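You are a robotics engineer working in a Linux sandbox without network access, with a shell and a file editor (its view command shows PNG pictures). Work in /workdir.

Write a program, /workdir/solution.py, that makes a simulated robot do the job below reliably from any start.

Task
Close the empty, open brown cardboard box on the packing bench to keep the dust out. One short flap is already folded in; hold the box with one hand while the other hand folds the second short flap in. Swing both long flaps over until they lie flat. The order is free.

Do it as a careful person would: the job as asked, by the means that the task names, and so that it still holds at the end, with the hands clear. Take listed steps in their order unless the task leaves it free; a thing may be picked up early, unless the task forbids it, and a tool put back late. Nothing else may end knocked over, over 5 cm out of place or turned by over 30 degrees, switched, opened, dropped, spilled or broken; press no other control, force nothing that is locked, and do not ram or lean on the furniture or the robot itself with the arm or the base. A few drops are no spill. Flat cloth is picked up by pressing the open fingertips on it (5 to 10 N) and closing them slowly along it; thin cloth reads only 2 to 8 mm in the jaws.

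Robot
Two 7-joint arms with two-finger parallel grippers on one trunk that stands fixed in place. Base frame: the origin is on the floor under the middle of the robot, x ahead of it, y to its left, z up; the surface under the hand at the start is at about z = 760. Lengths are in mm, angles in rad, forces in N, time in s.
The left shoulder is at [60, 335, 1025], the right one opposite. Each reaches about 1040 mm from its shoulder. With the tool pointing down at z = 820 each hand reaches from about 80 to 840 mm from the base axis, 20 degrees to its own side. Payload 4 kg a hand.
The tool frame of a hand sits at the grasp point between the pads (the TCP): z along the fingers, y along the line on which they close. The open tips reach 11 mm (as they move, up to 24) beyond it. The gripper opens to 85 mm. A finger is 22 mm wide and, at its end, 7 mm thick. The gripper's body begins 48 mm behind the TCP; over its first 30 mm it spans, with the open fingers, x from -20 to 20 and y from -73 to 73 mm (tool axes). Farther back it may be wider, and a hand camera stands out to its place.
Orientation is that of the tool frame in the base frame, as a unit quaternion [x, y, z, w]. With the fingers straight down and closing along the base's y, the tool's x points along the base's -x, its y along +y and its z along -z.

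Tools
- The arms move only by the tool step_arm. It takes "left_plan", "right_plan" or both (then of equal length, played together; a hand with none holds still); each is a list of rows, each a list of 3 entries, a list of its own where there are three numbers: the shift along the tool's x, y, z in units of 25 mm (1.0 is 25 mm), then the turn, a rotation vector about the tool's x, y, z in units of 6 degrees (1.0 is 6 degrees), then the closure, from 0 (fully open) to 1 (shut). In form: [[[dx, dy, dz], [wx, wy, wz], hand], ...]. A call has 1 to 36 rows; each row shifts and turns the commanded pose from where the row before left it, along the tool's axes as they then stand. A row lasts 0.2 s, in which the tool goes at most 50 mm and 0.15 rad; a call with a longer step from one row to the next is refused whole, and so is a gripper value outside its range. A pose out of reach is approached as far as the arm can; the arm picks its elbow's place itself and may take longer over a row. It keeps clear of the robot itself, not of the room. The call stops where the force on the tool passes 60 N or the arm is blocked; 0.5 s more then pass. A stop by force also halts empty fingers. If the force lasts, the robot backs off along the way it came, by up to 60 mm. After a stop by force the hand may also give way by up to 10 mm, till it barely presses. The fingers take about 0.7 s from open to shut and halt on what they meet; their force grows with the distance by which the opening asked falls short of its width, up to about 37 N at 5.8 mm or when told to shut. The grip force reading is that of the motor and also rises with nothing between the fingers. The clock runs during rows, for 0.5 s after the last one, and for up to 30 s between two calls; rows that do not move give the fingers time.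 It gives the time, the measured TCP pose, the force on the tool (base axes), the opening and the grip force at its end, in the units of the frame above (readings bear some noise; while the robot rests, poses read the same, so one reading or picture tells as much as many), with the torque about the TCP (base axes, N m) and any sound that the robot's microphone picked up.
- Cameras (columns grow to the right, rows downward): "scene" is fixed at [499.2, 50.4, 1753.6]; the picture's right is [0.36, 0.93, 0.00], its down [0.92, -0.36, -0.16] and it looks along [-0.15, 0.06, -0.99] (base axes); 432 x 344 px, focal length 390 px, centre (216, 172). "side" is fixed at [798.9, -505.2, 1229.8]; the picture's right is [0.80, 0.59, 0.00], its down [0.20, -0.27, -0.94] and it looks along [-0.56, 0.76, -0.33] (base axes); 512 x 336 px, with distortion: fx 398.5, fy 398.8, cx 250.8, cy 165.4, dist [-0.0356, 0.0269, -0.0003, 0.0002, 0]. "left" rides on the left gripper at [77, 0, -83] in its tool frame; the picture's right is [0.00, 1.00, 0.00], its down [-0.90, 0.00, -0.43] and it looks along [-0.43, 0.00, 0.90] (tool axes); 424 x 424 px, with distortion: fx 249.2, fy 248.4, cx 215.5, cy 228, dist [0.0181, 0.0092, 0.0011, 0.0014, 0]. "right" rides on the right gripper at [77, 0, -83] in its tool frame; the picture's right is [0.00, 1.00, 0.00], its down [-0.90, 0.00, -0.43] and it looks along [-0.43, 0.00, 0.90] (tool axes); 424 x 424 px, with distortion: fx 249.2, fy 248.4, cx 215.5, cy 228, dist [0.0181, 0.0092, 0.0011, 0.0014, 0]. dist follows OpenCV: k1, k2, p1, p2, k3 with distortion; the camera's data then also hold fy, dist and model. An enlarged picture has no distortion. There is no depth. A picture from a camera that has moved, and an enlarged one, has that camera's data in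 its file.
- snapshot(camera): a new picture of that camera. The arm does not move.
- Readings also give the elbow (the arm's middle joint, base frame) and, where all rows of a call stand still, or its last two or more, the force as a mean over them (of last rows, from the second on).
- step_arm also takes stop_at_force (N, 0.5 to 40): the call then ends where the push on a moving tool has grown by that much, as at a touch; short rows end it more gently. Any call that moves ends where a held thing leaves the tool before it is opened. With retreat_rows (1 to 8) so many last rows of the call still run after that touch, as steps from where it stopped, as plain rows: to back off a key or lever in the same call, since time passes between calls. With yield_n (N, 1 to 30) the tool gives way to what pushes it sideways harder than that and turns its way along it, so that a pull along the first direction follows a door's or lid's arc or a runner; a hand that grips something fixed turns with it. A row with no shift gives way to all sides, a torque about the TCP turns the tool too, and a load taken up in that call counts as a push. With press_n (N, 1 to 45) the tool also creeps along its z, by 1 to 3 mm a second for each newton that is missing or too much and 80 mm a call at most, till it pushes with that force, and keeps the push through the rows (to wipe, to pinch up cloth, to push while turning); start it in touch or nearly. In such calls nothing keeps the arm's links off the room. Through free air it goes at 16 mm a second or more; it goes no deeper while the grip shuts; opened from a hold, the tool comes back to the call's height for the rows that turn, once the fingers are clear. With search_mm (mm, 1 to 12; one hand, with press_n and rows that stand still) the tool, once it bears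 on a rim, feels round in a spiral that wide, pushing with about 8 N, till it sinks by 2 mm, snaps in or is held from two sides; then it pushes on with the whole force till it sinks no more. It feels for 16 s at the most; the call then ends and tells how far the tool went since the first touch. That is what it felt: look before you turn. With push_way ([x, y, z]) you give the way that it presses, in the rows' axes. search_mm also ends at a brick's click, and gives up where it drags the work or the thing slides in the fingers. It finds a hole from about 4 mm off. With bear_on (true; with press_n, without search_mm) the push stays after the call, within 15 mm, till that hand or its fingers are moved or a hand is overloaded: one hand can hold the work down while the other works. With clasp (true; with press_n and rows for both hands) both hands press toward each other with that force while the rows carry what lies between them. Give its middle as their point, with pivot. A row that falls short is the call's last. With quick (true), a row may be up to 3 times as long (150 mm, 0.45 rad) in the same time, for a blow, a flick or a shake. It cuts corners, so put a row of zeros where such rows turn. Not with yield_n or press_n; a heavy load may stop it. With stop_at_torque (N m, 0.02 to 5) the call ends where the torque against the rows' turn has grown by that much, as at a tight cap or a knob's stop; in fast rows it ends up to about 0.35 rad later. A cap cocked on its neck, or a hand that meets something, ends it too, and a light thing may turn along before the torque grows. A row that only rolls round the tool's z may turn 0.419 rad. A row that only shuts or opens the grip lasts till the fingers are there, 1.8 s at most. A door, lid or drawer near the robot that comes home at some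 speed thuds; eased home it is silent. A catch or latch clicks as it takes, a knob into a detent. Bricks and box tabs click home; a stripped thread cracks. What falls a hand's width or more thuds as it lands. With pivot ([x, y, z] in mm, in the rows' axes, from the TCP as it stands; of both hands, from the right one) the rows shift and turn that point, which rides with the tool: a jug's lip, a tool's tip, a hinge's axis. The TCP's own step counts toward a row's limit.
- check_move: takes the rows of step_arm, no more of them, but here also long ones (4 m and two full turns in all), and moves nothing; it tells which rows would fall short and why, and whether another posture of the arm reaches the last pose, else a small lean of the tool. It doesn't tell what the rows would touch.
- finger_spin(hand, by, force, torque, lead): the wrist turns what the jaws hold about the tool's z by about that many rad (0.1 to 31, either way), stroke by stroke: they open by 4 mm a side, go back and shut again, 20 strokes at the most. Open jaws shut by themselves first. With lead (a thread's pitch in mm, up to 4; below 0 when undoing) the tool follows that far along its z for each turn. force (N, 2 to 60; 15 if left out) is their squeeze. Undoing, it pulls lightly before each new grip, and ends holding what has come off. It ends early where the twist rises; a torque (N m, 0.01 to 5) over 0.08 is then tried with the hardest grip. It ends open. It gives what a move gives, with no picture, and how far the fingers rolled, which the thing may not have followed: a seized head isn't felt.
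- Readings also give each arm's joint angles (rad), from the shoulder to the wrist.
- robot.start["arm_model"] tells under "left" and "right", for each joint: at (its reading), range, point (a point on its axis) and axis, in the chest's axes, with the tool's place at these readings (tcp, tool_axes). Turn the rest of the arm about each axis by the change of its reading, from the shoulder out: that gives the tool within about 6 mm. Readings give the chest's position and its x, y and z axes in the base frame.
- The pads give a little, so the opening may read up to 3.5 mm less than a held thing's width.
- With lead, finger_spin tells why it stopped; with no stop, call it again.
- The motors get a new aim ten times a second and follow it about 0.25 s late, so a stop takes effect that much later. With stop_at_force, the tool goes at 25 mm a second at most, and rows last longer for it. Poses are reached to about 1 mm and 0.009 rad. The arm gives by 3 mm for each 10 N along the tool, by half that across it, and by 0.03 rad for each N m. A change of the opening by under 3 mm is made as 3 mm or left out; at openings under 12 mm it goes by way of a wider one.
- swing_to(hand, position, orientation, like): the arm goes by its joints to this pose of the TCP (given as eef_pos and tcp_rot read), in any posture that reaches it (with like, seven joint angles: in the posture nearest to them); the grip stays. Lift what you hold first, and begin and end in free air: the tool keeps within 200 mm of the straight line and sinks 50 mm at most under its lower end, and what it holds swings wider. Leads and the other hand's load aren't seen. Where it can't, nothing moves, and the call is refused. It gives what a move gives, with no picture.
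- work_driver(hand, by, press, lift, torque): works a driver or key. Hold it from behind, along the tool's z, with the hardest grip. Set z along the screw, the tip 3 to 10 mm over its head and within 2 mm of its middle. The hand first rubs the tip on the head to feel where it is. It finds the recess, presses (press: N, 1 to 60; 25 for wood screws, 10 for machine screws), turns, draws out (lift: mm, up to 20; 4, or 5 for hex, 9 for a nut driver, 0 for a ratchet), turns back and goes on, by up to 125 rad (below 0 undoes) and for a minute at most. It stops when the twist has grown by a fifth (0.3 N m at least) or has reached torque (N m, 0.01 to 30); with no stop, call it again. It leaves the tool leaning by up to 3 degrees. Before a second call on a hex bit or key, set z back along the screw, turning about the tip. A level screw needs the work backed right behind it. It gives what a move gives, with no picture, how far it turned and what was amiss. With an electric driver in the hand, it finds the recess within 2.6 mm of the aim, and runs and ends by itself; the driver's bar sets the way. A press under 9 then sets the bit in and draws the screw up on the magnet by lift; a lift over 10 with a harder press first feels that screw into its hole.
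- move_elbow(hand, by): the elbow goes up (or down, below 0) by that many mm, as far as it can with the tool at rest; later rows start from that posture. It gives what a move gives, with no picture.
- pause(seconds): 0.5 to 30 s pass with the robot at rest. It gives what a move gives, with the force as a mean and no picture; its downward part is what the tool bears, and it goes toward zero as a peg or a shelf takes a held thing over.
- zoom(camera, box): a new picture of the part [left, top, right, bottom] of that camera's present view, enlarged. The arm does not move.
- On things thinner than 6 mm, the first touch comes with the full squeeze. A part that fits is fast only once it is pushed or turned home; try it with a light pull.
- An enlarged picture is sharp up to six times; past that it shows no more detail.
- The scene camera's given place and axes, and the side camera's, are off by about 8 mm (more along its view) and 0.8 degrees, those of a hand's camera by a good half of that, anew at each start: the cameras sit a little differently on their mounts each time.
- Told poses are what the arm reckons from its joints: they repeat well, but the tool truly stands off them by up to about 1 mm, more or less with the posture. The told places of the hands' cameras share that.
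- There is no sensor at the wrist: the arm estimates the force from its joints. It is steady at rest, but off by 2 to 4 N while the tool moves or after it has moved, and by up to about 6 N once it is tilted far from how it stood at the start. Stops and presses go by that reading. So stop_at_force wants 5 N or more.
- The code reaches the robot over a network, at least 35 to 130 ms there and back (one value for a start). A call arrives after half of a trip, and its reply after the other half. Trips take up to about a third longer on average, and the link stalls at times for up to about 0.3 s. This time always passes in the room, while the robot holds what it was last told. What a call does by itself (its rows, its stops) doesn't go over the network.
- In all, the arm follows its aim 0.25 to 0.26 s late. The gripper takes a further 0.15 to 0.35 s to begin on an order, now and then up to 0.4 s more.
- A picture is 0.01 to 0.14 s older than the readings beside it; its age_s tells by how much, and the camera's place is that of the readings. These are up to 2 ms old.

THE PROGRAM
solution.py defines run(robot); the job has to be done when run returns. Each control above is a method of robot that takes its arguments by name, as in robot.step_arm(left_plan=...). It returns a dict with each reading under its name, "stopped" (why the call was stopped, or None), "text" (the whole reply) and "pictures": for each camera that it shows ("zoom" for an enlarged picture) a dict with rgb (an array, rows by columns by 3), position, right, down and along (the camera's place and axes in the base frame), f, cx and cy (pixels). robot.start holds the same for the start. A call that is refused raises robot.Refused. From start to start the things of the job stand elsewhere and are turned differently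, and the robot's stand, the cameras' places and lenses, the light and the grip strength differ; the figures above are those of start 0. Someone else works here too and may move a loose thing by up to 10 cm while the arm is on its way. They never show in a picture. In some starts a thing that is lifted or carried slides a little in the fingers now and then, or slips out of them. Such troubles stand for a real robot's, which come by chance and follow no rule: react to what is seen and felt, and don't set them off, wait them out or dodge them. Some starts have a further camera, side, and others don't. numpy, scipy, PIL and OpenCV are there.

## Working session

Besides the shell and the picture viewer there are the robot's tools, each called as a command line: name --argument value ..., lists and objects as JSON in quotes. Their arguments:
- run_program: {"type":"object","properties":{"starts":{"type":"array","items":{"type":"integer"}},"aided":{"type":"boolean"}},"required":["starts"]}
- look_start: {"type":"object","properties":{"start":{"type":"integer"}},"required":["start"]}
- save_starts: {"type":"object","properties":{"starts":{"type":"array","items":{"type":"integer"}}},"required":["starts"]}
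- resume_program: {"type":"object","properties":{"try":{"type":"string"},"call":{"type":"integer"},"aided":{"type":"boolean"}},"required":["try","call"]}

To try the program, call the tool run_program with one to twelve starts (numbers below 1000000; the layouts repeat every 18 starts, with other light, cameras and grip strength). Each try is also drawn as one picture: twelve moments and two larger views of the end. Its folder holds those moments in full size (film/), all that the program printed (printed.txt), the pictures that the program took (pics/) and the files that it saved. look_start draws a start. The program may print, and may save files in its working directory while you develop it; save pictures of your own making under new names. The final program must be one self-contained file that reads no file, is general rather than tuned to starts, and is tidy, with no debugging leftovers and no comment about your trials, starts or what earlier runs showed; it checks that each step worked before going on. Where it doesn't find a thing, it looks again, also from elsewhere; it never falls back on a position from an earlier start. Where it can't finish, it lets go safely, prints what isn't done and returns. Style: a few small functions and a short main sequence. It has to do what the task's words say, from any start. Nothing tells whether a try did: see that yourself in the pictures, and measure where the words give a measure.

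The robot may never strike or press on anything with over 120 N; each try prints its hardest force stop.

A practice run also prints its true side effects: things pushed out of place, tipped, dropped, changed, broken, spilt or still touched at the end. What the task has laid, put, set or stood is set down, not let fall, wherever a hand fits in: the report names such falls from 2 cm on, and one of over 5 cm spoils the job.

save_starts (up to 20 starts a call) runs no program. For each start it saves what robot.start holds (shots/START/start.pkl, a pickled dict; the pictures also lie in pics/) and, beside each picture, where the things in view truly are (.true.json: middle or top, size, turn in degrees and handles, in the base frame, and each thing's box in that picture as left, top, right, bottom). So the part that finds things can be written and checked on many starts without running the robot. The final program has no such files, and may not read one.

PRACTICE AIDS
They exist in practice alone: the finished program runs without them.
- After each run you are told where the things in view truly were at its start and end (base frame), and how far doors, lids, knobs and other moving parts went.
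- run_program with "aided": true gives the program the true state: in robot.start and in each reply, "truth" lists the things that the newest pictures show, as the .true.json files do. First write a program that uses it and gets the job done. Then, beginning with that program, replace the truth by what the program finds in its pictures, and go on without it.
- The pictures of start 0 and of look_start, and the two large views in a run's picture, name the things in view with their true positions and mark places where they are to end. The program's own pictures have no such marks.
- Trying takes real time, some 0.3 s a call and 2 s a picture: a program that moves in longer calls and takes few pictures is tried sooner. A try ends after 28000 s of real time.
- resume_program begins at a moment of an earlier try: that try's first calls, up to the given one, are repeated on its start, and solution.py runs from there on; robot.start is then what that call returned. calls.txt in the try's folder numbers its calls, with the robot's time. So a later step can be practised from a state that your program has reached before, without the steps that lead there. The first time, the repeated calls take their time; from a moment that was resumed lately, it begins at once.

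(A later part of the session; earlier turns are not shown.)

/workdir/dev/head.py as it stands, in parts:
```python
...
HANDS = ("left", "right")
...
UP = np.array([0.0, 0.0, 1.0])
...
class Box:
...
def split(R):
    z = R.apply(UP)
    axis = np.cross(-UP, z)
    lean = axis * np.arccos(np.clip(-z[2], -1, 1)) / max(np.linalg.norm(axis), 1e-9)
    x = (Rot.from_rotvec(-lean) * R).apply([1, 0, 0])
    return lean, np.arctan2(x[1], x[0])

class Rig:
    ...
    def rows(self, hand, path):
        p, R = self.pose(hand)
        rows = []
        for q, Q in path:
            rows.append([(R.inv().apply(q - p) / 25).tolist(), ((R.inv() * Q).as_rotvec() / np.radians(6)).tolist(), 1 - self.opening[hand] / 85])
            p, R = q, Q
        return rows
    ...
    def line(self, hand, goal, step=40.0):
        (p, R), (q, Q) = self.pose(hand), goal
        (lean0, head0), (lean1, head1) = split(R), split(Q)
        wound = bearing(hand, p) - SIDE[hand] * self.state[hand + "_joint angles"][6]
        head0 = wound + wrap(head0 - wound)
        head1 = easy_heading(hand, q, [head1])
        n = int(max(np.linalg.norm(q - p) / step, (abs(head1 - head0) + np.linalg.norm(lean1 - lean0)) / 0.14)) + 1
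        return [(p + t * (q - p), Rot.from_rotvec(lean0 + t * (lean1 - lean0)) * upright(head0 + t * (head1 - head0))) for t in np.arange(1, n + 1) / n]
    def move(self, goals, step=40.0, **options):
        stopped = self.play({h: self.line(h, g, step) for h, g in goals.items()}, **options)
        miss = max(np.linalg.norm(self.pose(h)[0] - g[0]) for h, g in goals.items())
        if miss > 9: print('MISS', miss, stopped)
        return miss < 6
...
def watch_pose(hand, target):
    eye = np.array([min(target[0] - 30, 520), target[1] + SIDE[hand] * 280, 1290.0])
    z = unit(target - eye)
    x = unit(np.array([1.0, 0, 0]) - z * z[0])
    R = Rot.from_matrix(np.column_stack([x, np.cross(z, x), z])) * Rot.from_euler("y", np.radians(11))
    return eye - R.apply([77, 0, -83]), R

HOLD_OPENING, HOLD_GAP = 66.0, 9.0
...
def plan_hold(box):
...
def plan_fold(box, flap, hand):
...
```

View /workdir/runs/005_start23/film.png

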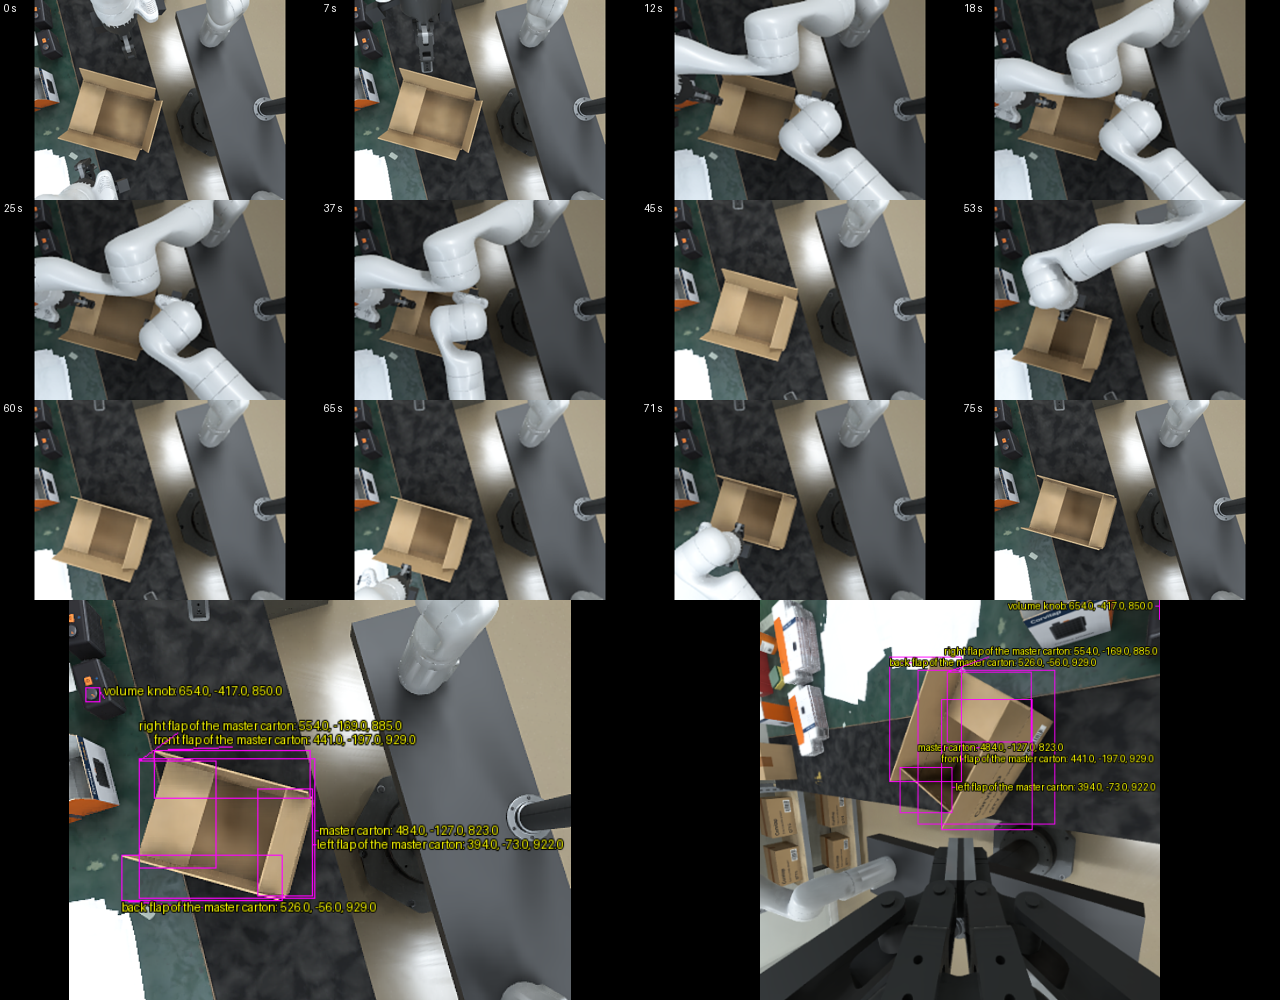

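```bash
cd /workdir/runs; f(){ sed 's/np.float64//g; s/  */ /g; s/, /,/g' | cut -c1-200; }; sed -n '/# held/,$p' 005_start31/log.txt | f | cut -c1-160; cd ../dev; cat > e4.py <<'EOF'
def LOG(*a): pass
def run(robot):
    rig=Rig(robot)
    box=Box(np.array([487,-124,886.5]),np.radians(-31),{})
    rig.move({h:watch_pose(h,np.array([500,0,880.])) for h in HANDS})
    H,p,R=plan_hold(box); F=HANDS[H=='left']
    path=plan_fold(box,'short',F)
    rig.opening={H:HOLD_OPENING,F:0.}
    rig.move({H:(p+UP*125,R),F:path[0]})
    def chk():
        hp=rig.line(H,(p+UP*20,R)); fp=[path[0]]*len(hp)+rig.line(F,path[2])+path[3:]; hp+=hp[-1:]*(len(fp)-len(hp))
        r=robot.check_move(**{H+'_plan':rig.rows(H,hp),F+'_plan':rig.rows(F,fp)})
        print({k:v for k,v in r.items() if k not in ('arm_model','pictures','truth')})
    chk()
    for h in HANDS:
        print(rig.state['time_s'],rig.state[h+'_elbow'])
        r=robot.move_elbow(hand=h,by=150); rig.state.update(r); print(r['text'][:200].replace('\n','|'),r['stopped'],r[h+'_elbow'],r[h+'_joint angles'])
    chk()
    try:
        r=robot.move_elbow(hand=H,by=150); print(r['text'][:200].replace('\n','|'),r['stopped'],r[H+'_elbow'])
    except robot.Refused as e: print('refused',e)
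EOF
cat head.py e4.py > ../solution.py
```

```text
# held
25.3 [413. 143.] 5.8 [ -0. 108. 108. 108.] ('l',[510.2,165.5,889.7],[-1.4,0.9,16.0],66.4,16.4) ('r',[232.1,124.0,970.0],[1.2,1.0,1.0],0.0,23.7) 
28.8 [413. 143.] 5.8 [ -0. 9.6 108. 108. ] ('l',[510.3,165.4,889.7],[-1.3,0.8,16.1],66.4,16.9) ('r',[341.7,136.8,921.4],[1.0,1.0,-0.8],0.0,24.1) 
# press
31.0 [413. 143.] 5.8 [ -0. -0. 108. 108.] ('l',[510.3,165.4,889.7],[-1.1,0.9,15.9],66.4,16.3) ('r',[342.0,136.3,911.0],[0.7,-1.0,7.1],0.0,23.5) 
32.0 [413. 143.] 5.8 [ -0. -0. 108. 108.] ('l',[510.3,165.4,889.7],[-1.1,0.8,15.9],66.4,16.1) ('r',[342.9,137.1,968.6],[0.9,0.0,-0.4],0.0,24.3) 
# short
# lift test
34.0 [405. 142.] 6.1 [ -0. -0. 108. 108.1] ('l',[509.4,165.7,895.9],[-1.0,0.1,1.3],52.8,0.1) ('r',[342.9,137.1,968.6],[0.1,0.4,-0.7],0.0,24.4) stopped in row 7 
36.6 [405. 142.] 6.1 [ -0. -0. 108. 108.1] ('l',[509.7,165.2,1006.1],[-1.1,-0.6,1.4],72.4,0.0) ('r',[342.9,137.1,968.6],[0.1,0.3,-0.7],0.0,24.2) 
41.5 [405. 142.] 6.1 [ -0. -0. 108. 108.1] ('l',[329.0,367.3,1208.0],[-1.5,-0.8,0.6],0.0,27.5) ('r',[329.5,-79.7,1208.5],[-0.4,-0.1,-0.5],0.0,23.9) 
# before long A
44.4 [405. 142.] 6.1 [ -0. -0. 108. 108.1] ('l',[329.1,367.3,1207.9],[-0.6,-0.1,0.5],0.0,27.0) ('r',[420.5,1.5,1011.9],[1.4,1.2,0.7],0.0,24.5) 
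# hover long A
47.4 [405. 142.] 6.1 [ -0. -0. 108. 108.1] ('l',[329.0,367.2,1208.0],[-0.7,-0.1,1.5],0.0,27.9) ('r',[419.8,0.6,974.6],[1.4,1.0,-0.3],0.0,23.3) 
50.2 [405. 142.] 6.1 [ -0. -0. 8. 108.1] ('l',[329.0,367.2,1208.0],[-0.6,0.1,1.2],0.0,27.4) ('r',[408.7,112.3,922.6],[1.6,0.6,0.4],0.0,23.5) 
# press
52.4 [405. 142.] 6.1 [ -0. -0. -0. 108.1] ('l',[328.8,367.1,1208.1],[-0.5,0.1,1.3],0.0,27.0) ('r',[408.3,112.2,914.1],[-0.2,-2.7,9.5],0.0,24.1) 
54.3 [405. 142.] 6.1 [ -0. -0. -0. 108.1] ('l',[329.0,367.2,1208.0],[-0.7,0.3,1.1],0.0,26.9) ('r',[409.2,112.0,1016.7],[1.1,0.5,-0.6],0.0,23.9) 
56.6 [405. 142.] 6.1 [ -0. -0. -0. 108.1] ('l',[329.1,367.1,1208.0],[-0.2,-1.2,1.0],0.0,27.8) ('r',[320.2,-82.7,1207.6],[0.1,0.0,-0.2],0.0,24.1) 
# before long B
58.8 [405. 142.] 6.1 [ -0. -0. -0. 108.1] ('l',[391.0,281.3,1012.9],[-0.7,0.1,1.8],0.0,27.3) ('r',[320.3,-82.2,1207.6],[0.0,0.6,-0.9],0.0,23.9) 
# hover long B
61.2 [405. 142.] 6.1 [ -0. -0. -0. 108.1] ('l',[389.2,283.9,973.4],[-1.2,-1.2,0.5],0.0,27.1) ('r',[320.3,-81.7,1207.5],[-0.1,0.5,-0.8],0.0,23.9) 
64.1 [405. 142.] 6.1 [-0. -0. -0. 8.2] ('l',[401.1,172.0,922.8],[-0.8,-0.3,0.7],0.0,27.5) ('r',[320.3,-81.7,1207.5],[0.1,0.6,-0.7],0.0,24.4) 
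# press
66.3 [405. 142.] 6.1 [-0. -0. -0. -0.] ('l',[401.5,171.7,913.6],[-1.1,0.3,7.6],0.0,24.0) ('r',[320.2,-81.7,1207.6],[0.0,0.5,-0.7],0.0,23.8) 
67.5 [405. 142.] 6.1 [-0. -0. -0. -0.] ('l',[400.9,172.1,1019.8],[-1.3,-0.5,0.4],0.0,27.7) ('r',[320.4,-81.6,1207.5],[0.3,0.9,-0.4],0.0,24.0) 
69.9 [405. 142.] 6.1 [-0. -0. -0. -0.] ('l',[321.1,365.1,1208.6],[-0.6,-1.2,0.8],0.0,27.6) ('r',[320.3,-81.5,1207.6],[0.5,0.7,-1.0],0.0,23.9) 
# end
```

run_program --starts '[23]' --aided true

```text
start 23: the program ran to its end; ended at 16 s after 7 calls; force stops 0; side effects: none; picture: runs/006_start23/film.png
truly, at the start (base frame, mm): master carton middle [487.0, -124.0, 823.0], turned -31.0 degrees; left flap of the master carton middle [370.0, -54.0, 924.0], turned to 108.0 degrees (shut 0.0, open 108.0); front flap of the master carton middle [437.0, -207.0, 927.0], turned to 108.0 degrees (shut 0.0, open 108.0); back flap of the master carton middle [537.0, -42.0, 927.0], turned to 108.0 degrees (shut 0.0, open 108.0); right flap of the master carton middle [558.0, -167.0, 885.0], turned to -0.0 degrees (shut 0.0, open 108.0); scrap of tape middle [683.0, -27.0, 760.0], turned -48.0 degrees; right dust flap middle [721.0, -232.0, 894.0], turned to 90.0 degrees (shut 0.0, open 90.0); right dust flap middle [795.0, -225.0, 894.0], turned to 90.0 degrees (shut 0.0, open 90.0); tuck flap middle [753.0, -288.0, 952.0], turned to 12.0 degrees (shut 90.0, open 0.0); white packing bag middle [833.0, 96.0, 768.0], its own corners [[945.0, 210.0, 767.0], [746.0, 229.0, 760.0], [724.0, -10.0, 762.0], [922.0, -29.0, 769.0]], 100% lying open; white packing bag middle [831.0, 58.0, 761.0], its own corners [[950.0, -51.0, 760.0], [965.0, 148.0, 761.0], [726.0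, 167.0, 760.0], [710.0, -33.0, 760.0]], 100% lying open; volume knob middle [654.0, -417.0, 850.0], turned to 60.0 degrees (shut 0.0, open 120.0); carton lid middle [755.0, -288.0, 911.0], turned to 90.0 degrees (shut 0.0, open 90.0); white packing bag middle [852.0, 55.0, 763.0], its own corners [[753.0, -72.0, 760.0], [953.0, -70.0, 761.0], [951.0, 169.0, 763.0], [751.0, 168.0, 761.0]], 100% lying open; left dust flap middle [723.0, -344.0, 894.0], turned to 90.0 degrees (shut 0.0, open 90.0); white packing bag middle [859.0, 44.0, 767.0], its own corners [[995.0, 130.0, 764.0], [807.0, 196.0, 763.0], [728.0, -30.0, 762.0], [916.0, -96.0, 765.0]], 100% lying open
truly, at the end (base frame, mm): master carton middle [487.0, -124.0, 823.0], turned -31.0 degrees; left flap of the master carton middle [370.0, -54.0, 924.0], turned to 108.0 degrees (shut 0.0, open 108.0); front flap of the master carton middle [437.0, -207.0, 927.0], turned to 108.0 degrees (shut 0.0, open 108.0); back flap of the master carton middle [537.0, -42.0, 927.0], turned to 108.0 degrees (shut 0.0, open 108.0); right flap of the master carton middle [558.0, -167.0, 885.0], turned to -0.0 degrees (shut 0.0, open 108.0); right dust flap middle [721.0, -232.0, 894.0], turned to 90.0 degrees (shut 0.0, open 90.0); tuck flap middle [753.0, -288.0, 952.0], turned to 12.0 degrees (shut 90.0, open 0.0); carton lid middle [755.0, -288.0, 911.0], turned to 90.0 degrees (shut 0.0, open 90.0); right dust flap middle [795.0, -225.0, 894.0], turned to 90.0 degrees (shut 0.0, open 90.0); speaker carton middle [720.0, -288.0, 819.0], turned 91.0 degrees; tuck flap middle [829.0, -280.0, 952.0], turned to 12.0 degrees (shut 90.0, open 0.0); carton lid middle [830.0, -280.0, 911.0], turned to 90.0 degrees (shut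 0.0, open 90.0); volume knob middle [654.0, -417.0, 850.0], turned to 60.0 degrees (shut 0.0, open 120.0); power key middle [657.0, -444.0, 846.0], slid to -0.0 (shut 0.0, open 2.0); speaker carton middle [796.0, -281.0, 819.0], turned 92.0 degrees; scrap of tape middle [683.0, -27.0, 760.0], turned -48.0 degrees
truly, parts that move: left flap of the master carton turns from 0 (shut) to 108 (open) degrees: 108 at the start, 108 to 108 on the way, 108 at the end; front flap of the master carton turns from 0 (shut) to 108 (open) degrees: 108 at the start, 108 to 108 on the way, 108 at the end; back flap of the master carton turns from 0 (shut) to 108 (open) degrees: 108 at the start, 108 to 108 on the way, 108 at the end; right flap of the master carton turns from 0 (shut) to 108 (open) degrees: -0 at the start, -0 to -0 on the way, -0 at the end; right dust flap turns from 0 (shut) to 90 (open) degrees: 90 at the start, 90 to 90 on the way, 90 at the end; right dust flap turns from 0 (shut) to 90 (open) degrees: 90 at the start, 90 to 90 on the way, 90 at the end; tuck flap turns from 90 (shut) to 0 (open) degrees: 12 at the start, 12 to 12 on the way, 12 at the end; volume knob turns from 0 (shut) to 120 (open) degrees: 60 at the start, 60 to 60 on the way, 60 at the end
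hold right [20.  0.] 631.1580917921619
{'stopped': None, 'text': 'left hand would fall short: row 8, 9, 10, 11, 12 (row 8: the arm would meet the other arm; short by 6.0 mm and 0.0 rad; another posture of the arm reaches the last pose)', 'left hand would fall short': 'row 8, 9, 10, 11, 12 (row 8: the arm would meet the other arm; short by 6.0 mm and 0.0 rad; another posture of the arm reaches the last pose)'}
11.2 [206.9, 242.1, 1409.1]
time_s: 12.8|left_eef_pos: [331.6, -30.4, 1008.3]|left_tcp_rot: [-0.494, 0.87, 0.001, -0.001]|left_wrist_force: [3.0, 1.9, 0.5]|left_torque: [-0.3, 0.21, 0.11]|left_gripper_width: 0.0|left_finger_forc None [180.2, 227.0, 1415.0] [0.744, 0.389, -0.255, 1.51, 0.098, 1.258, 1.096]
12.8 [353.9, -201.0, 1297.0]
time_s: 14.7|left_eef_pos: [331.7, -30.4, 1008.3]|left_tcp_rot: [-0.494, 0.87, 0.001, -0.001]|left_wrist_force: [3.1, 2.1, 0.5]|left_torque: [-0.33, 0.22, 0.08]|left_gripper_width: 0.0|left_finger_for None [351.1, -259.0, 1321.1] [0.258, 0.785, 0.323, 0.85, -0.421, 1.824, 0.99]
{'stopped': None, 'text': 'every row is in reach', 'every row is in reach': ''}
time_s: 15.8|left_eef_pos: [331.6, -30.4, 1008.2]|left_tcp_rot: [-0.494, 0.87, 0.001, -0.001]|left_wrist_force: [3.1, 1.8, 0.5]|left_torque: [-0.31, 0.24, 0.09]|left_gripper_width: 0.0|left_finger_for None [351.1, -259.0, 1321.1]
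```

```bash
cd /workdir/runs; python3 - <<'EOF'
import pickle,numpy as np,cv2
from PIL import Image
D=pickle.load(open('005_start33/data.pkl','rb'))
ims=[]
for d in D:
    if d['tag'] in('before long B',): continue
    for c,v in d['views'].items():
        if c=='scene' and d['tag'] not in('survey','end'): continue
        im=np.zeros((424,424,3),np.uint8); r=v['rgb'][:424,:424]; im[:r.shape[0],:r.shape[1]]=r
        cv2.putText(im,d['tag']+' '+c,(5,20),0,.7,(255,0,255),2); ims.append(cv2.resize(im,(300,300),interpolation=cv2.INTER_AREA))
while len(ims)%6: ims.append(ims[0]*0)
Image.fromarray(np.vstack([np.hstack(ims[i:i+6]) for i in range(0,len(ims),6)])).save('../pics/z.png')
EOF
```

```text
(no output)
```

View /workdir/pics/z.png

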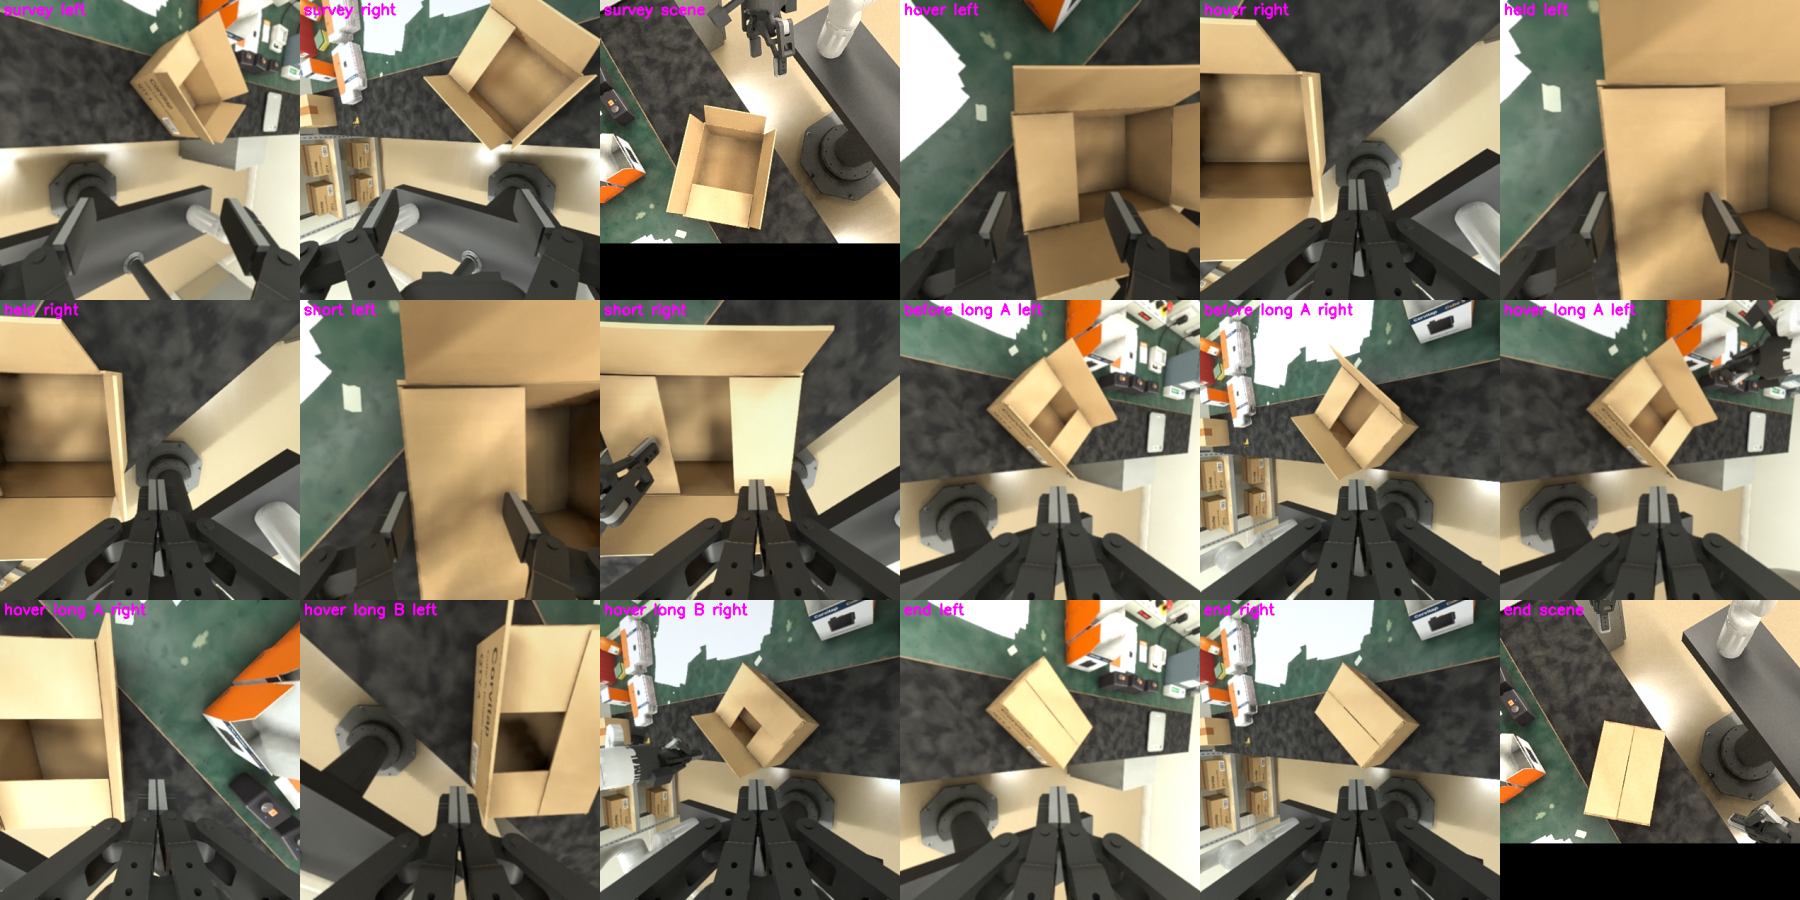

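```bash
cd /workdir; ls; ls dev runs; cat dev/head.py
```

```text
dev
pics
runs
shots
solution.py
start0
dev:
e1.py
e2.py
e3.py
e4.py
head.py
lib0.py
mont.py

runs:
002_start0
003_start0
003_start11
004_start16
004_start17
005_start19
005_start20
005_start21
005_start22
005_start23
005_start24
005_start25
005_start26
005_start27
005_start29
005_start31
005_start33
006_start23
import numpy as np, cv2, pickle
from dataclasses import dataclass, replace
from scipy.spatial.transform import Rotation as Rot

HANDS = ("left", "right")
SIDE = {"left": 1.0, "right": -1.0}
UP = np.array([0.0, 0.0, 1.0])
WRIST_BACK = 309.0
EASY_REACH = 695.0
HALF_LENGTH, HALF_WIDTH, HEIGHT, CARD, FLAP_DEPTH = 125.0, 85.0, 126.5, 3.0, 82.0
OPEN = np.radians(108)
# name: inward direction, hinge distance, hinge height above the rim, half span
FLAPS = {"folded": ((-1, 0), 123.5, -1.5, 81.0), "short": ((1, 0), 123.5, -1.5, 81.0),
         "long A": ((0, 1), 83.5, 1.5, 123.0), "long B": ((0, -1), 83.5, 1.5, 123.0)}

class Trouble(Exception):
    pass

def wrap(a): return (a + np.pi) % (2 * np.pi) - np.pi
def unit(v): return v / np.linalg.norm(v)

@dataclass
class Box:
    centre: np.ndarray
    yaw: float
    angles: dict
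    def way(self, x, y, z=0.0): return Rot.from_euler("z", self.yaw).apply([x, y, z])
    def point(self, x, y, z=0.0): return self.centre + self.way(x, y, z)
    def hinge(self, flap):
        inward, dist, rise, _ = FLAPS[flap]
        inward = self.way(*inward)
        return self.centre - inward * dist + UP * rise, inward

def shoulder(hand): return np.array([60.0, 335.0 * SIDE[hand], 1025.0])
def bearing(hand, p):
    d = p - shoulder(hand)
    return np.arctan2(d[1], d[0])
def upright(heading): return Rot.from_euler("z", heading) * Rot.from_euler("x", np.pi)
def easy_heading(hand, p, options):
    a = bearing(hand, p)
    return a + min((wrap(o - a) for o in options), key=abs)
def stretch(hand, p, R): return np.linalg.norm(p - R.apply(UP) * WRIST_BACK - shoulder(hand))
def tip_reach(w):
    s = w / 114.3 - 0.094
    return 57.15 * np.sqrt(1 - s * s) - 32.9
def split(R):
    z = R.apply(UP)
    axis = np.cross(-UP, z)
    lean = axis * np.arccos(np.clip(-z[2], -1, 1)) / max(np.linalg.norm(axis), 1e-9)
    x = (Rot.from_rotvec(-lean) * R).apply([1, 0, 0])
    return lean, np.arctan2(x[1], x[0])

class Rig:
    def __init__(self, robot):
        self.robot = robot
        self.state = dict(robot.start)
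        self.opening = {h: 85.0 for h in HANDS}
    def pose(self, hand):
        return np.array(self.state[hand + "_eef_pos"], float), Rot.from_quat(self.state[hand + "_tcp_rot"])
    def rows(self, hand, path):
        p, R = self.pose(hand)
        rows = []
        for q, Q in path:
            rows.append([(R.inv().apply(q - p) / 25).tolist(), ((R.inv() * Q).as_rotvec() / np.radians(6)).tolist(), 1 - self.opening[hand] / 85])
            p, R = q, Q
        return rows
    def play(self, paths, **options):
        count = max(map(len, paths.values()))
        plans = {h: self.rows(h, path + path[-1:] * (count - len(path))) for h, path in paths.items()}
        for i in range(0, count, 36):
            self.state.update(self.robot.step_arm(**{h + "_plan": rows[i:i + 36] for h, rows in plans.items()}, **options))
            LOG(self, list(paths))
            if self.state["stopped"]:
                break
        return self.state["stopped"]
    def line(self, hand, goal, step=40.0):
        (p, R), (q, Q) = self.pose(hand), goal
        (lean0, head0), (lean1, head1) = split(R), split(Q)
        wound = bearing(hand, p) - SIDE[hand] * self.state[hand + "_joint angles"][6]
        head0 = wound + wrap(head0 - wound)
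        head1 = easy_heading(hand, q, [head1])
        n = int(max(np.linalg.norm(q - p) / step, (abs(head1 - head0) + np.linalg.norm(lean1 - lean0)) / 0.14)) + 1
        return [(p + t * (q - p), Rot.from_rotvec(lean0 + t * (lean1 - lean0)) * upright(head0 + t * (head1 - head0))) for t in np.arange(1, n + 1) / n]
    def move(self, goals, step=40.0, **options):
        stopped = self.play({h: self.line(h, g, step) for h, g in goals.items()}, **options)
        miss = max(np.linalg.norm(self.pose(h)[0] - g[0]) for h, g in goals.items())
        if miss > 9: print('MISS', miss, stopped)
        return miss < 6
    def press(self, hand, force, rows=8, **options):
        p, R = self.pose(hand)
        return self.play({hand: [(p, R)] * rows}, press_n=force, push_way=R.inv().apply(-UP).tolist(), **options)

def watch_pose(hand, target):
    eye = np.array([min(target[0] - 30, 520), target[1] + SIDE[hand] * 280, 1290.0])
    z = unit(target - eye)
    x = unit(np.array([1.0, 0, 0]) - z * z[0])
    R = Rot.from_matrix(np.column_stack([x, np.cross(z, x), z])) * Rot.from_euler("y", np.radians(11))
    return eye - R.apply([77, 0, -83]), R

HOLD_OPENING, HOLD_GAP = 66.0, 9.0
def hold_pose(box, hand, tilt, lean):
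    edge = box.point(HALF_LENGTH, 0)
    heading = easy_heading(hand, edge, [box.yaw + np.pi / 2, box.yaw - np.pi / 2])
    camera_side = np.array([np.cos(heading), np.sin(heading), 0])
    R = Rot.from_rotvec(np.cross(camera_side, UP) * lean) * Rot.from_rotvec(box.way(0, tilt)) * upright(heading)
    across = R.apply([0, 1, 0]); across *= np.sign(across @ box.way(1, 0))
    inner = box.point(HALF_LENGTH + HOLD_GAP - HOLD_OPENING * np.cos(tilt), 0, 11 * np.sin(lean)) - camera_side * (12 - 45 * lean)
    return inner + across * HOLD_OPENING / 2 - R.apply(UP) * tip_reach(HOLD_OPENING), R

def plan_hold(box):
    toward = box.way(1, 0)[1]
    hands = HANDS if abs(toward) < 0.2 else ["left" if toward > 0 else "right"]
    opts = []
    for tilt, lean in np.radians([(20, 0), (16, 0), (16, 10), (14, 18), (12, 25), (12, 32)]):
        hand = min(hands, key=lambda h: stretch(h, *hold_pose(box, h, tilt, lean)))
        p, R = hold_pose(box, hand, tilt, lean)
        if stretch(hand, p, R) < EASY_REACH: break
    print('hold', hand, np.degrees([tilt, lean]), stretch(hand, p, R))
    return hand, p, R

def stroke(box, flap, R):
    hinge, inward = box.hinge(flap)
    tips = [hinge - inward * 58 + UP * 100, hinge - inward * 58 + UP * 62]
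    for a in np.radians([90, 78, 66, 54, 42, 30, 19, 9]):
        along, normal = inward * np.cos(a) + UP * np.sin(a), UP * np.cos(a) - inward * np.sin(a)
        local = R.inv().apply(normal)
        corner = R.apply([11 * np.tanh(8 * local[0]), 7 * np.tanh(8 * local[1]), 0])
        tips.append(hinge + along * 60 + normal * CARD / 2 + corner)
    return [(t - R.apply(UP) * tip_reach(0), R) for t in tips]

def plan_fold(box, flap, hand):
    hinge, inward = box.hinge(flap)
    out = np.arctan2(-inward[1], -inward[0])
    heading = easy_heading(hand, hinge, [out, out + np.pi / 2, out - np.pi / 2])
    axis = unit(np.cross(UP, shoulder(hand) - hinge))
    for lean in np.radians(np.arange(0, 36, 5)):
        path = stroke(box, flap, Rot.from_rotvec(axis * lean) * upright(heading))
        if max(stretch(hand, *pose) for pose in path) < EASY_REACH: break
    return path
```

```bash
cd /workdir; cat dev/e3.py; echo ------; cat dev/lib0.py; echo -----; cat dev/mont.py
```

```text
def things(rig):
    t=rig.state['truth']
    if isinstance(t,dict): t=t.get('things',t)
    return {x['name'].split()[0]:x for x in t if 'master' in x['name']}
T={}
def true_box(rig):
    T.update(things(rig))
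    a,c,f,b=(np.array(T[k]['pivot']) for k in ('right','left','front','back'))
    d=(a-c)[:2]+np.array([(b-f)[1],-(b-f)[0]])
    cen=(a+c+f+b+np.array(T['master']['centre']))/5; cen[2]=886.5
    return Box(cen,np.arctan2(d[1],d[0]),{n:np.radians(T[k]['now']) for n,k in (('folded','right'),('short','left'),('long A','front'),('long B','back'))})
def LOG(rig,hands):
    b=true_box(rig); s=rig.state
    with open('log.txt','a') as f:
        print(s['time_s'],np.round(b.centre[:2]),round(np.degrees(b.yaw),1),np.round(np.degrees(list(b.angles.values())),1),
          *[(h[0],s[h+'_eef_pos'],s[h+'_wrist_force'],s[h+'_gripper_width'],s[h+'_finger_force']) for h in HANDS],(s['stopped'] or '')[:60],file=f)
def note(x):
    with open('log.txt','a') as f: print('#',x,file=f)
DATA=[]
def look(rig,tag,cams=('left','right','scene')):
    views={}
    for c in cams:
        r=rig.robot.snapshot(camera=c); views[c]=r['pictures'][c]; rig.state.update(r)
    b=true_box(rig); note(tag)
    DATA.append(dict(tag=tag,views=views,box=(b.centre,b.yaw,b.angles),state={k:v for k,v in rig.state.items() if k not in('pictures','truth')}))
    pickle.dump(DATA,open('data.pkl','wb'))
    return b
def fold(rig,hand,path):
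    rig.move({hand:path[1]},stop_at_force=12)
    rig.play({hand:rig.line(hand,path[2],14)+path[3:]})
    note('press'); rig.press(hand,8)
    rig.move({hand:(path[-1][0]+UP*100,path[-1][1])})
def run(robot):
    rig=Rig(robot); LOG(rig,HANDS)
    rig.move({h:watch_pose(h,np.array([500,0,880.])) for h in HANDS})
    box=look(rig,'survey')
    for k in range(3):
        H,p,R=plan_hold(box); F=HANDS[H=='left']
        path=plan_fold(box,'short',F)
        rig.opening={H:HOLD_OPENING,F:0.}
        rig.move({H:(p-R.apply(UP)*0+UP*125,R),F:path[0]})
        new=look(rig,'hover')
        if np.linalg.norm(new.centre-box.centre)<4: break
        print('MOVED',new.centre-box.centre,new.yaw-box.yaw)
        box=new
        rig.move({h:watch_pose(h,box.centre) for h in HANDS})
    rig.move({H:(p+UP*12,R)})
    note('touch'); rig.press(H,6,rows=8)
    q=rig.pose(H)[0]; note(f'height err {q[2]-p[2]:.1f}')
    q=np.r_[p[:2],q[2]]
    rig.play({H:[(q+UP*3,R)]*2+[(q+UP*3-box.way(d,0),R) for d in (3,6,9,11,13)]})
    note('press'); rig.press(H,16,rows=8,bear_on=True)
    for i in range(1+int(box.centre[0])%2):
        rig.opening[H]-=3.6
        rig.press(H,16,rows=6,bear_on=True)
    box=look(rig,'held',('left','right'))
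    fold(rig,F,plan_fold(box,'short',F))
    look(rig,'short',('left','right'))
    p,R=rig.pose(H); note('lift test')
    rig.play({H:[(p+UP*z,R) for z in (2,4,6,8,10,12,14)]})
    rig.opening[H]+=10
    p,R=rig.pose(H)
    rig.play({H:[(p+UP*5,R)]*3+[(p+UP*z,R) for z in (30,70,110)]})
    rig.opening={h:0. for h in HANDS}
    rig.move({h:watch_pose(h,box.centre) for h in HANDS})
    for flap in ('long A','long B'):
        box=look(rig,'before '+flap)
        hinge,inward=box.hinge(flap)
        hand=('left' if inward[1]<0 else 'right') if abs(inward[1])>0.25 else min(HANDS,key=lambda h:np.linalg.norm(hinge-shoulder(h)))
        path=plan_fold(box,flap,hand)
        rig.move({hand:path[0]})
        box=look(rig,'hover '+flap,('left','right'))
        fold(rig,hand,plan_fold(box,flap,hand))
        rig.move({hand:watch_pose(hand,box.centre)})
    look(rig,'end')
------
import numpy as np, time, pickle
from scipy.spatial.transform import Rotation as Rot
HANDS=('left','right')
UP=np.array([0,0,1.])
class Rig:
    def __init__(s,robot):
        s.r=robot; s.last=robot.start; s.grip={h:0. for h in HANDS}; s.truth=robot.start.get('truth')
    def pose(s,h):
        return np.array(s.last[h+'_eef_pos'],float),Rot.from_quat(s.last[h+'_tcp_rot'])
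    def rows(s,h,way,step=40,turn=0.13):
        p,R=s.pose(h); out=[]
        for q,Q in way:
            w=(R.inv()*Q).as_rotvec(); d=np.asarray(q,float)-p
            n=int(max(1,np.ceil(np.linalg.norm(d)/step),np.ceil(np.linalg.norm(w)/turn)))
            for i in range(n):
                out.append([(R.inv().apply(d/n)/25).tolist(),(w/n/np.radians(6)).tolist(),s.grip[h]])
                R=R*Rot.from_rotvec(w/n)
            p=np.asarray(q,float)
        return out
    def go(s,ways,step=40,**kw):
        plans={h:s.rows(h,w,step) for h,w in ways.items()}
        n=max(map(len,plans.values()))
        for h in plans: plans[h]+=[[[0,0,0],[0,0,0],s.grip[h]]]*(n-len(plans[h]))
        for i in range(0,n,36):
            s.take(s.r.step_arm(**{h+'_plan':p[i:i+36] for h,p in plans.items()},**kw))
            if s.last['stopped']: print('STOP',s.last['stopped']); break
        return s.last
    def take(s,r):
        s.last={**s.last,**r}
        if r.get('truth') is not None: s.truth=r['truth']
        return r
    def things(s):
        t=s.truth
        if isinstance(t,dict): t=t.get('things',t)
        return {x['name']:x for x in t if 'master' in x['name']}
    def box(s):
        T=s.things(); b=T['master carton']
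        a=T['right flap of the master carton']['pivot']; c=T['left flap of the master carton']['pivot']
        yaw=np.arctan2(a[1]-c[1],a[0]-c[0])
        return np.array([b['centre'][0],b['centre'][1],0.]),Rot.from_euler('z',yaw)
    def report(s,tag,h=None):
        T=s.things(); b=T.get('master carton',{})
        print(tag,'t',s.last['time_s'],b.get('centre'),b.get('yaw'),b.get('tilt'),{k.split()[0]:v['now'] for k,v in T.items() if 'now' in v},
              *[(x[0],s.last[x+'_eef_pos'],s.last[x+'_wrist_force'],s.last[x+'_gripper_width']) for x in ([h] if h else HANDS)])
def down(yaw=0.):
    return Rot.from_euler('z',yaw)*Rot.from_quat([0,1,0,0])
-----
import sys
from PIL import Image
out,cols,size=sys.argv[1],int(sys.argv[2]),int(sys.argv[3]); fs=sys.argv[4:]
ims=[Image.open(f).convert('RGB') for f in fs]
ims=[i.resize((size,int(i.height*size/i.width)),Image.LANCZOS) for i in ims]
h=max(i.height for i in ims)
M=Image.new('RGB',(size*cols,h*-(-len(ims)//cols)))
for k,i in enumerate(ims): M.paste(i,(k%cols*size,k//cols*h))
M.save(out)
```

```bash
cd /workdir; cat > dev/data.py <<'EOF'
import pickle, glob, numpy as np
def load():
    out={}
    for f in sorted(glob.glob('/workdir/runs/00[45]_start*/data.pkl')):
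        out[int(f.split('start')[1].split('/')[0])]=pickle.load(open(f,'rb'))
    return out
EOF
cd dev; python -c "
from data import *
import cv2
D=load()
for k,v in D.items(): print(k,[d['tag'] for d in v], np.round(v[0]['box'][0]), round(np.degrees(v[0]['box'][1])))
d=D[19][0]; print({k:(v if k!='rgb' else v.shape) for k,v in d['views']['left'].items()}); print({k:(v if k!='rgb' else v.shape) for k,v in d['views']['scene'].items()})
rows=[]
for k in [16,17,19,20]:
    v=D[k][0]['views']
    rows.append(np.hstack([v['left']['rgb'],v['right']['rgb'],cv2.copyMakeBorder(v['scene']['rgb'],0,424-v['scene']['rgb'].shape[0],0,0,0)]))
cv2.imwrite('/tmp/a.png',np.vstack(rows)[...,::-1])
"
```

```text
16 ['survey', 'hover', 'held', 'short', 'before long A', 'hover long A', 'before long B', 'hover long B', 'end'] [ 609. -178.  886.] -48
17 ['survey', 'hover', 'held', 'short', 'before long A', 'hover long A', 'before long B', 'hover long B', 'end'] [538.  22. 886.] -8
19 ['survey', 'hover', 'held', 'short', 'before long A', 'hover long A', 'before long B', 'hover long B', 'end'] [525. 129. 886.] -85
20 ['survey', 'hover', 'held', 'short', 'before long A', 'hover long A', 'before long B', 'hover long B', 'end'] [502.  -6. 886.] 13
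21 ['survey', 'hover', 'held', 'short', 'before long A', 'hover long A', 'before long B', 'hover long B', 'end'] [537. -83. 886.] 33
22 ['survey', 'hover', 'held', 'short', 'before long A', 'hover long A', 'before long B', 'hover long B', 'end'] [459. 106. 886.] 116
23 ['survey', 'hover', 'held', 'short', 'before long A', 'hover long A', 'before long B', 'hover long B', 'end'] [ 487. -124.  886.] -31
24 ['survey', 'hover', 'held', 'short', 'before long A', 'hover long A', 'before long B', 'hover long B', 'end'] [414. -44. 886.] -118
25 ['survey', 'hover', 'held', 'short', 'before long A', 'hover long A', 'before long B', 'hover long B', 'end'] [479.  91. 886.] -88
26 ['survey', 'hover', 'held', 'short', 'before long A', 'hover long A', 'before long B', 'hover long B', 'end'] [521. -77. 886.] -122
27 ['survey', 'hover', 'held', 'short', 'before long A', 'hover long A', 'before long B', 'hover long B', 'end'] [449. 146. 886.] 49
29 ['survey', 'hover', 'held', 'short', 'before long A', 'hover long A', 'before long B', 'hover long B', 'end'] [ 507. -169.  886.] 85
31 ['survey', 'hover', 'held', 'short', 'before long A', 'hover long A', 'before long B', 'hover long B', 'end'] [416. 144. 886.] 6
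33 ['survey', 'hover', 'held', 'short', 'before long A', 'hover long A', 'before long B', 'hover long B', 'end'] [ 586. -136.  886.] 47
{'position': array([ 469.7,  280.5, 1290.6]), 'right': array([-8.000e-04, -8.248e-01,  5.654e-01]), 'down': array([-0.9817,  0.1086,  0.1568]), 'along': array([-0.1907, -0.5549, -0.8097]), 'f': 249.2, 'cx': 215.5, 'cy': 228.0, 'fy': 248.4, 'dist': array([0.0181, 0.0092, 0.0011, 0.0014, 0.    ]), 'model': 'radial', 'age_s': 0.047, 'rgb': (424, 424, 3)}
{'position': array([ 271.4,   81.4, 1735.9]), 'right': array([ 0.2474, -0.9689,  0.    ]), 'down': array([-0.9545, -0.2437, -0.1719]), 'along': array([ 0.1666,  0.0425, -0.9851]), 'f': 397.4, 'cx': 216.0, 'cy': 172.0, 'age_s': 0.031, 'rgb': (344, 432, 3)}
```

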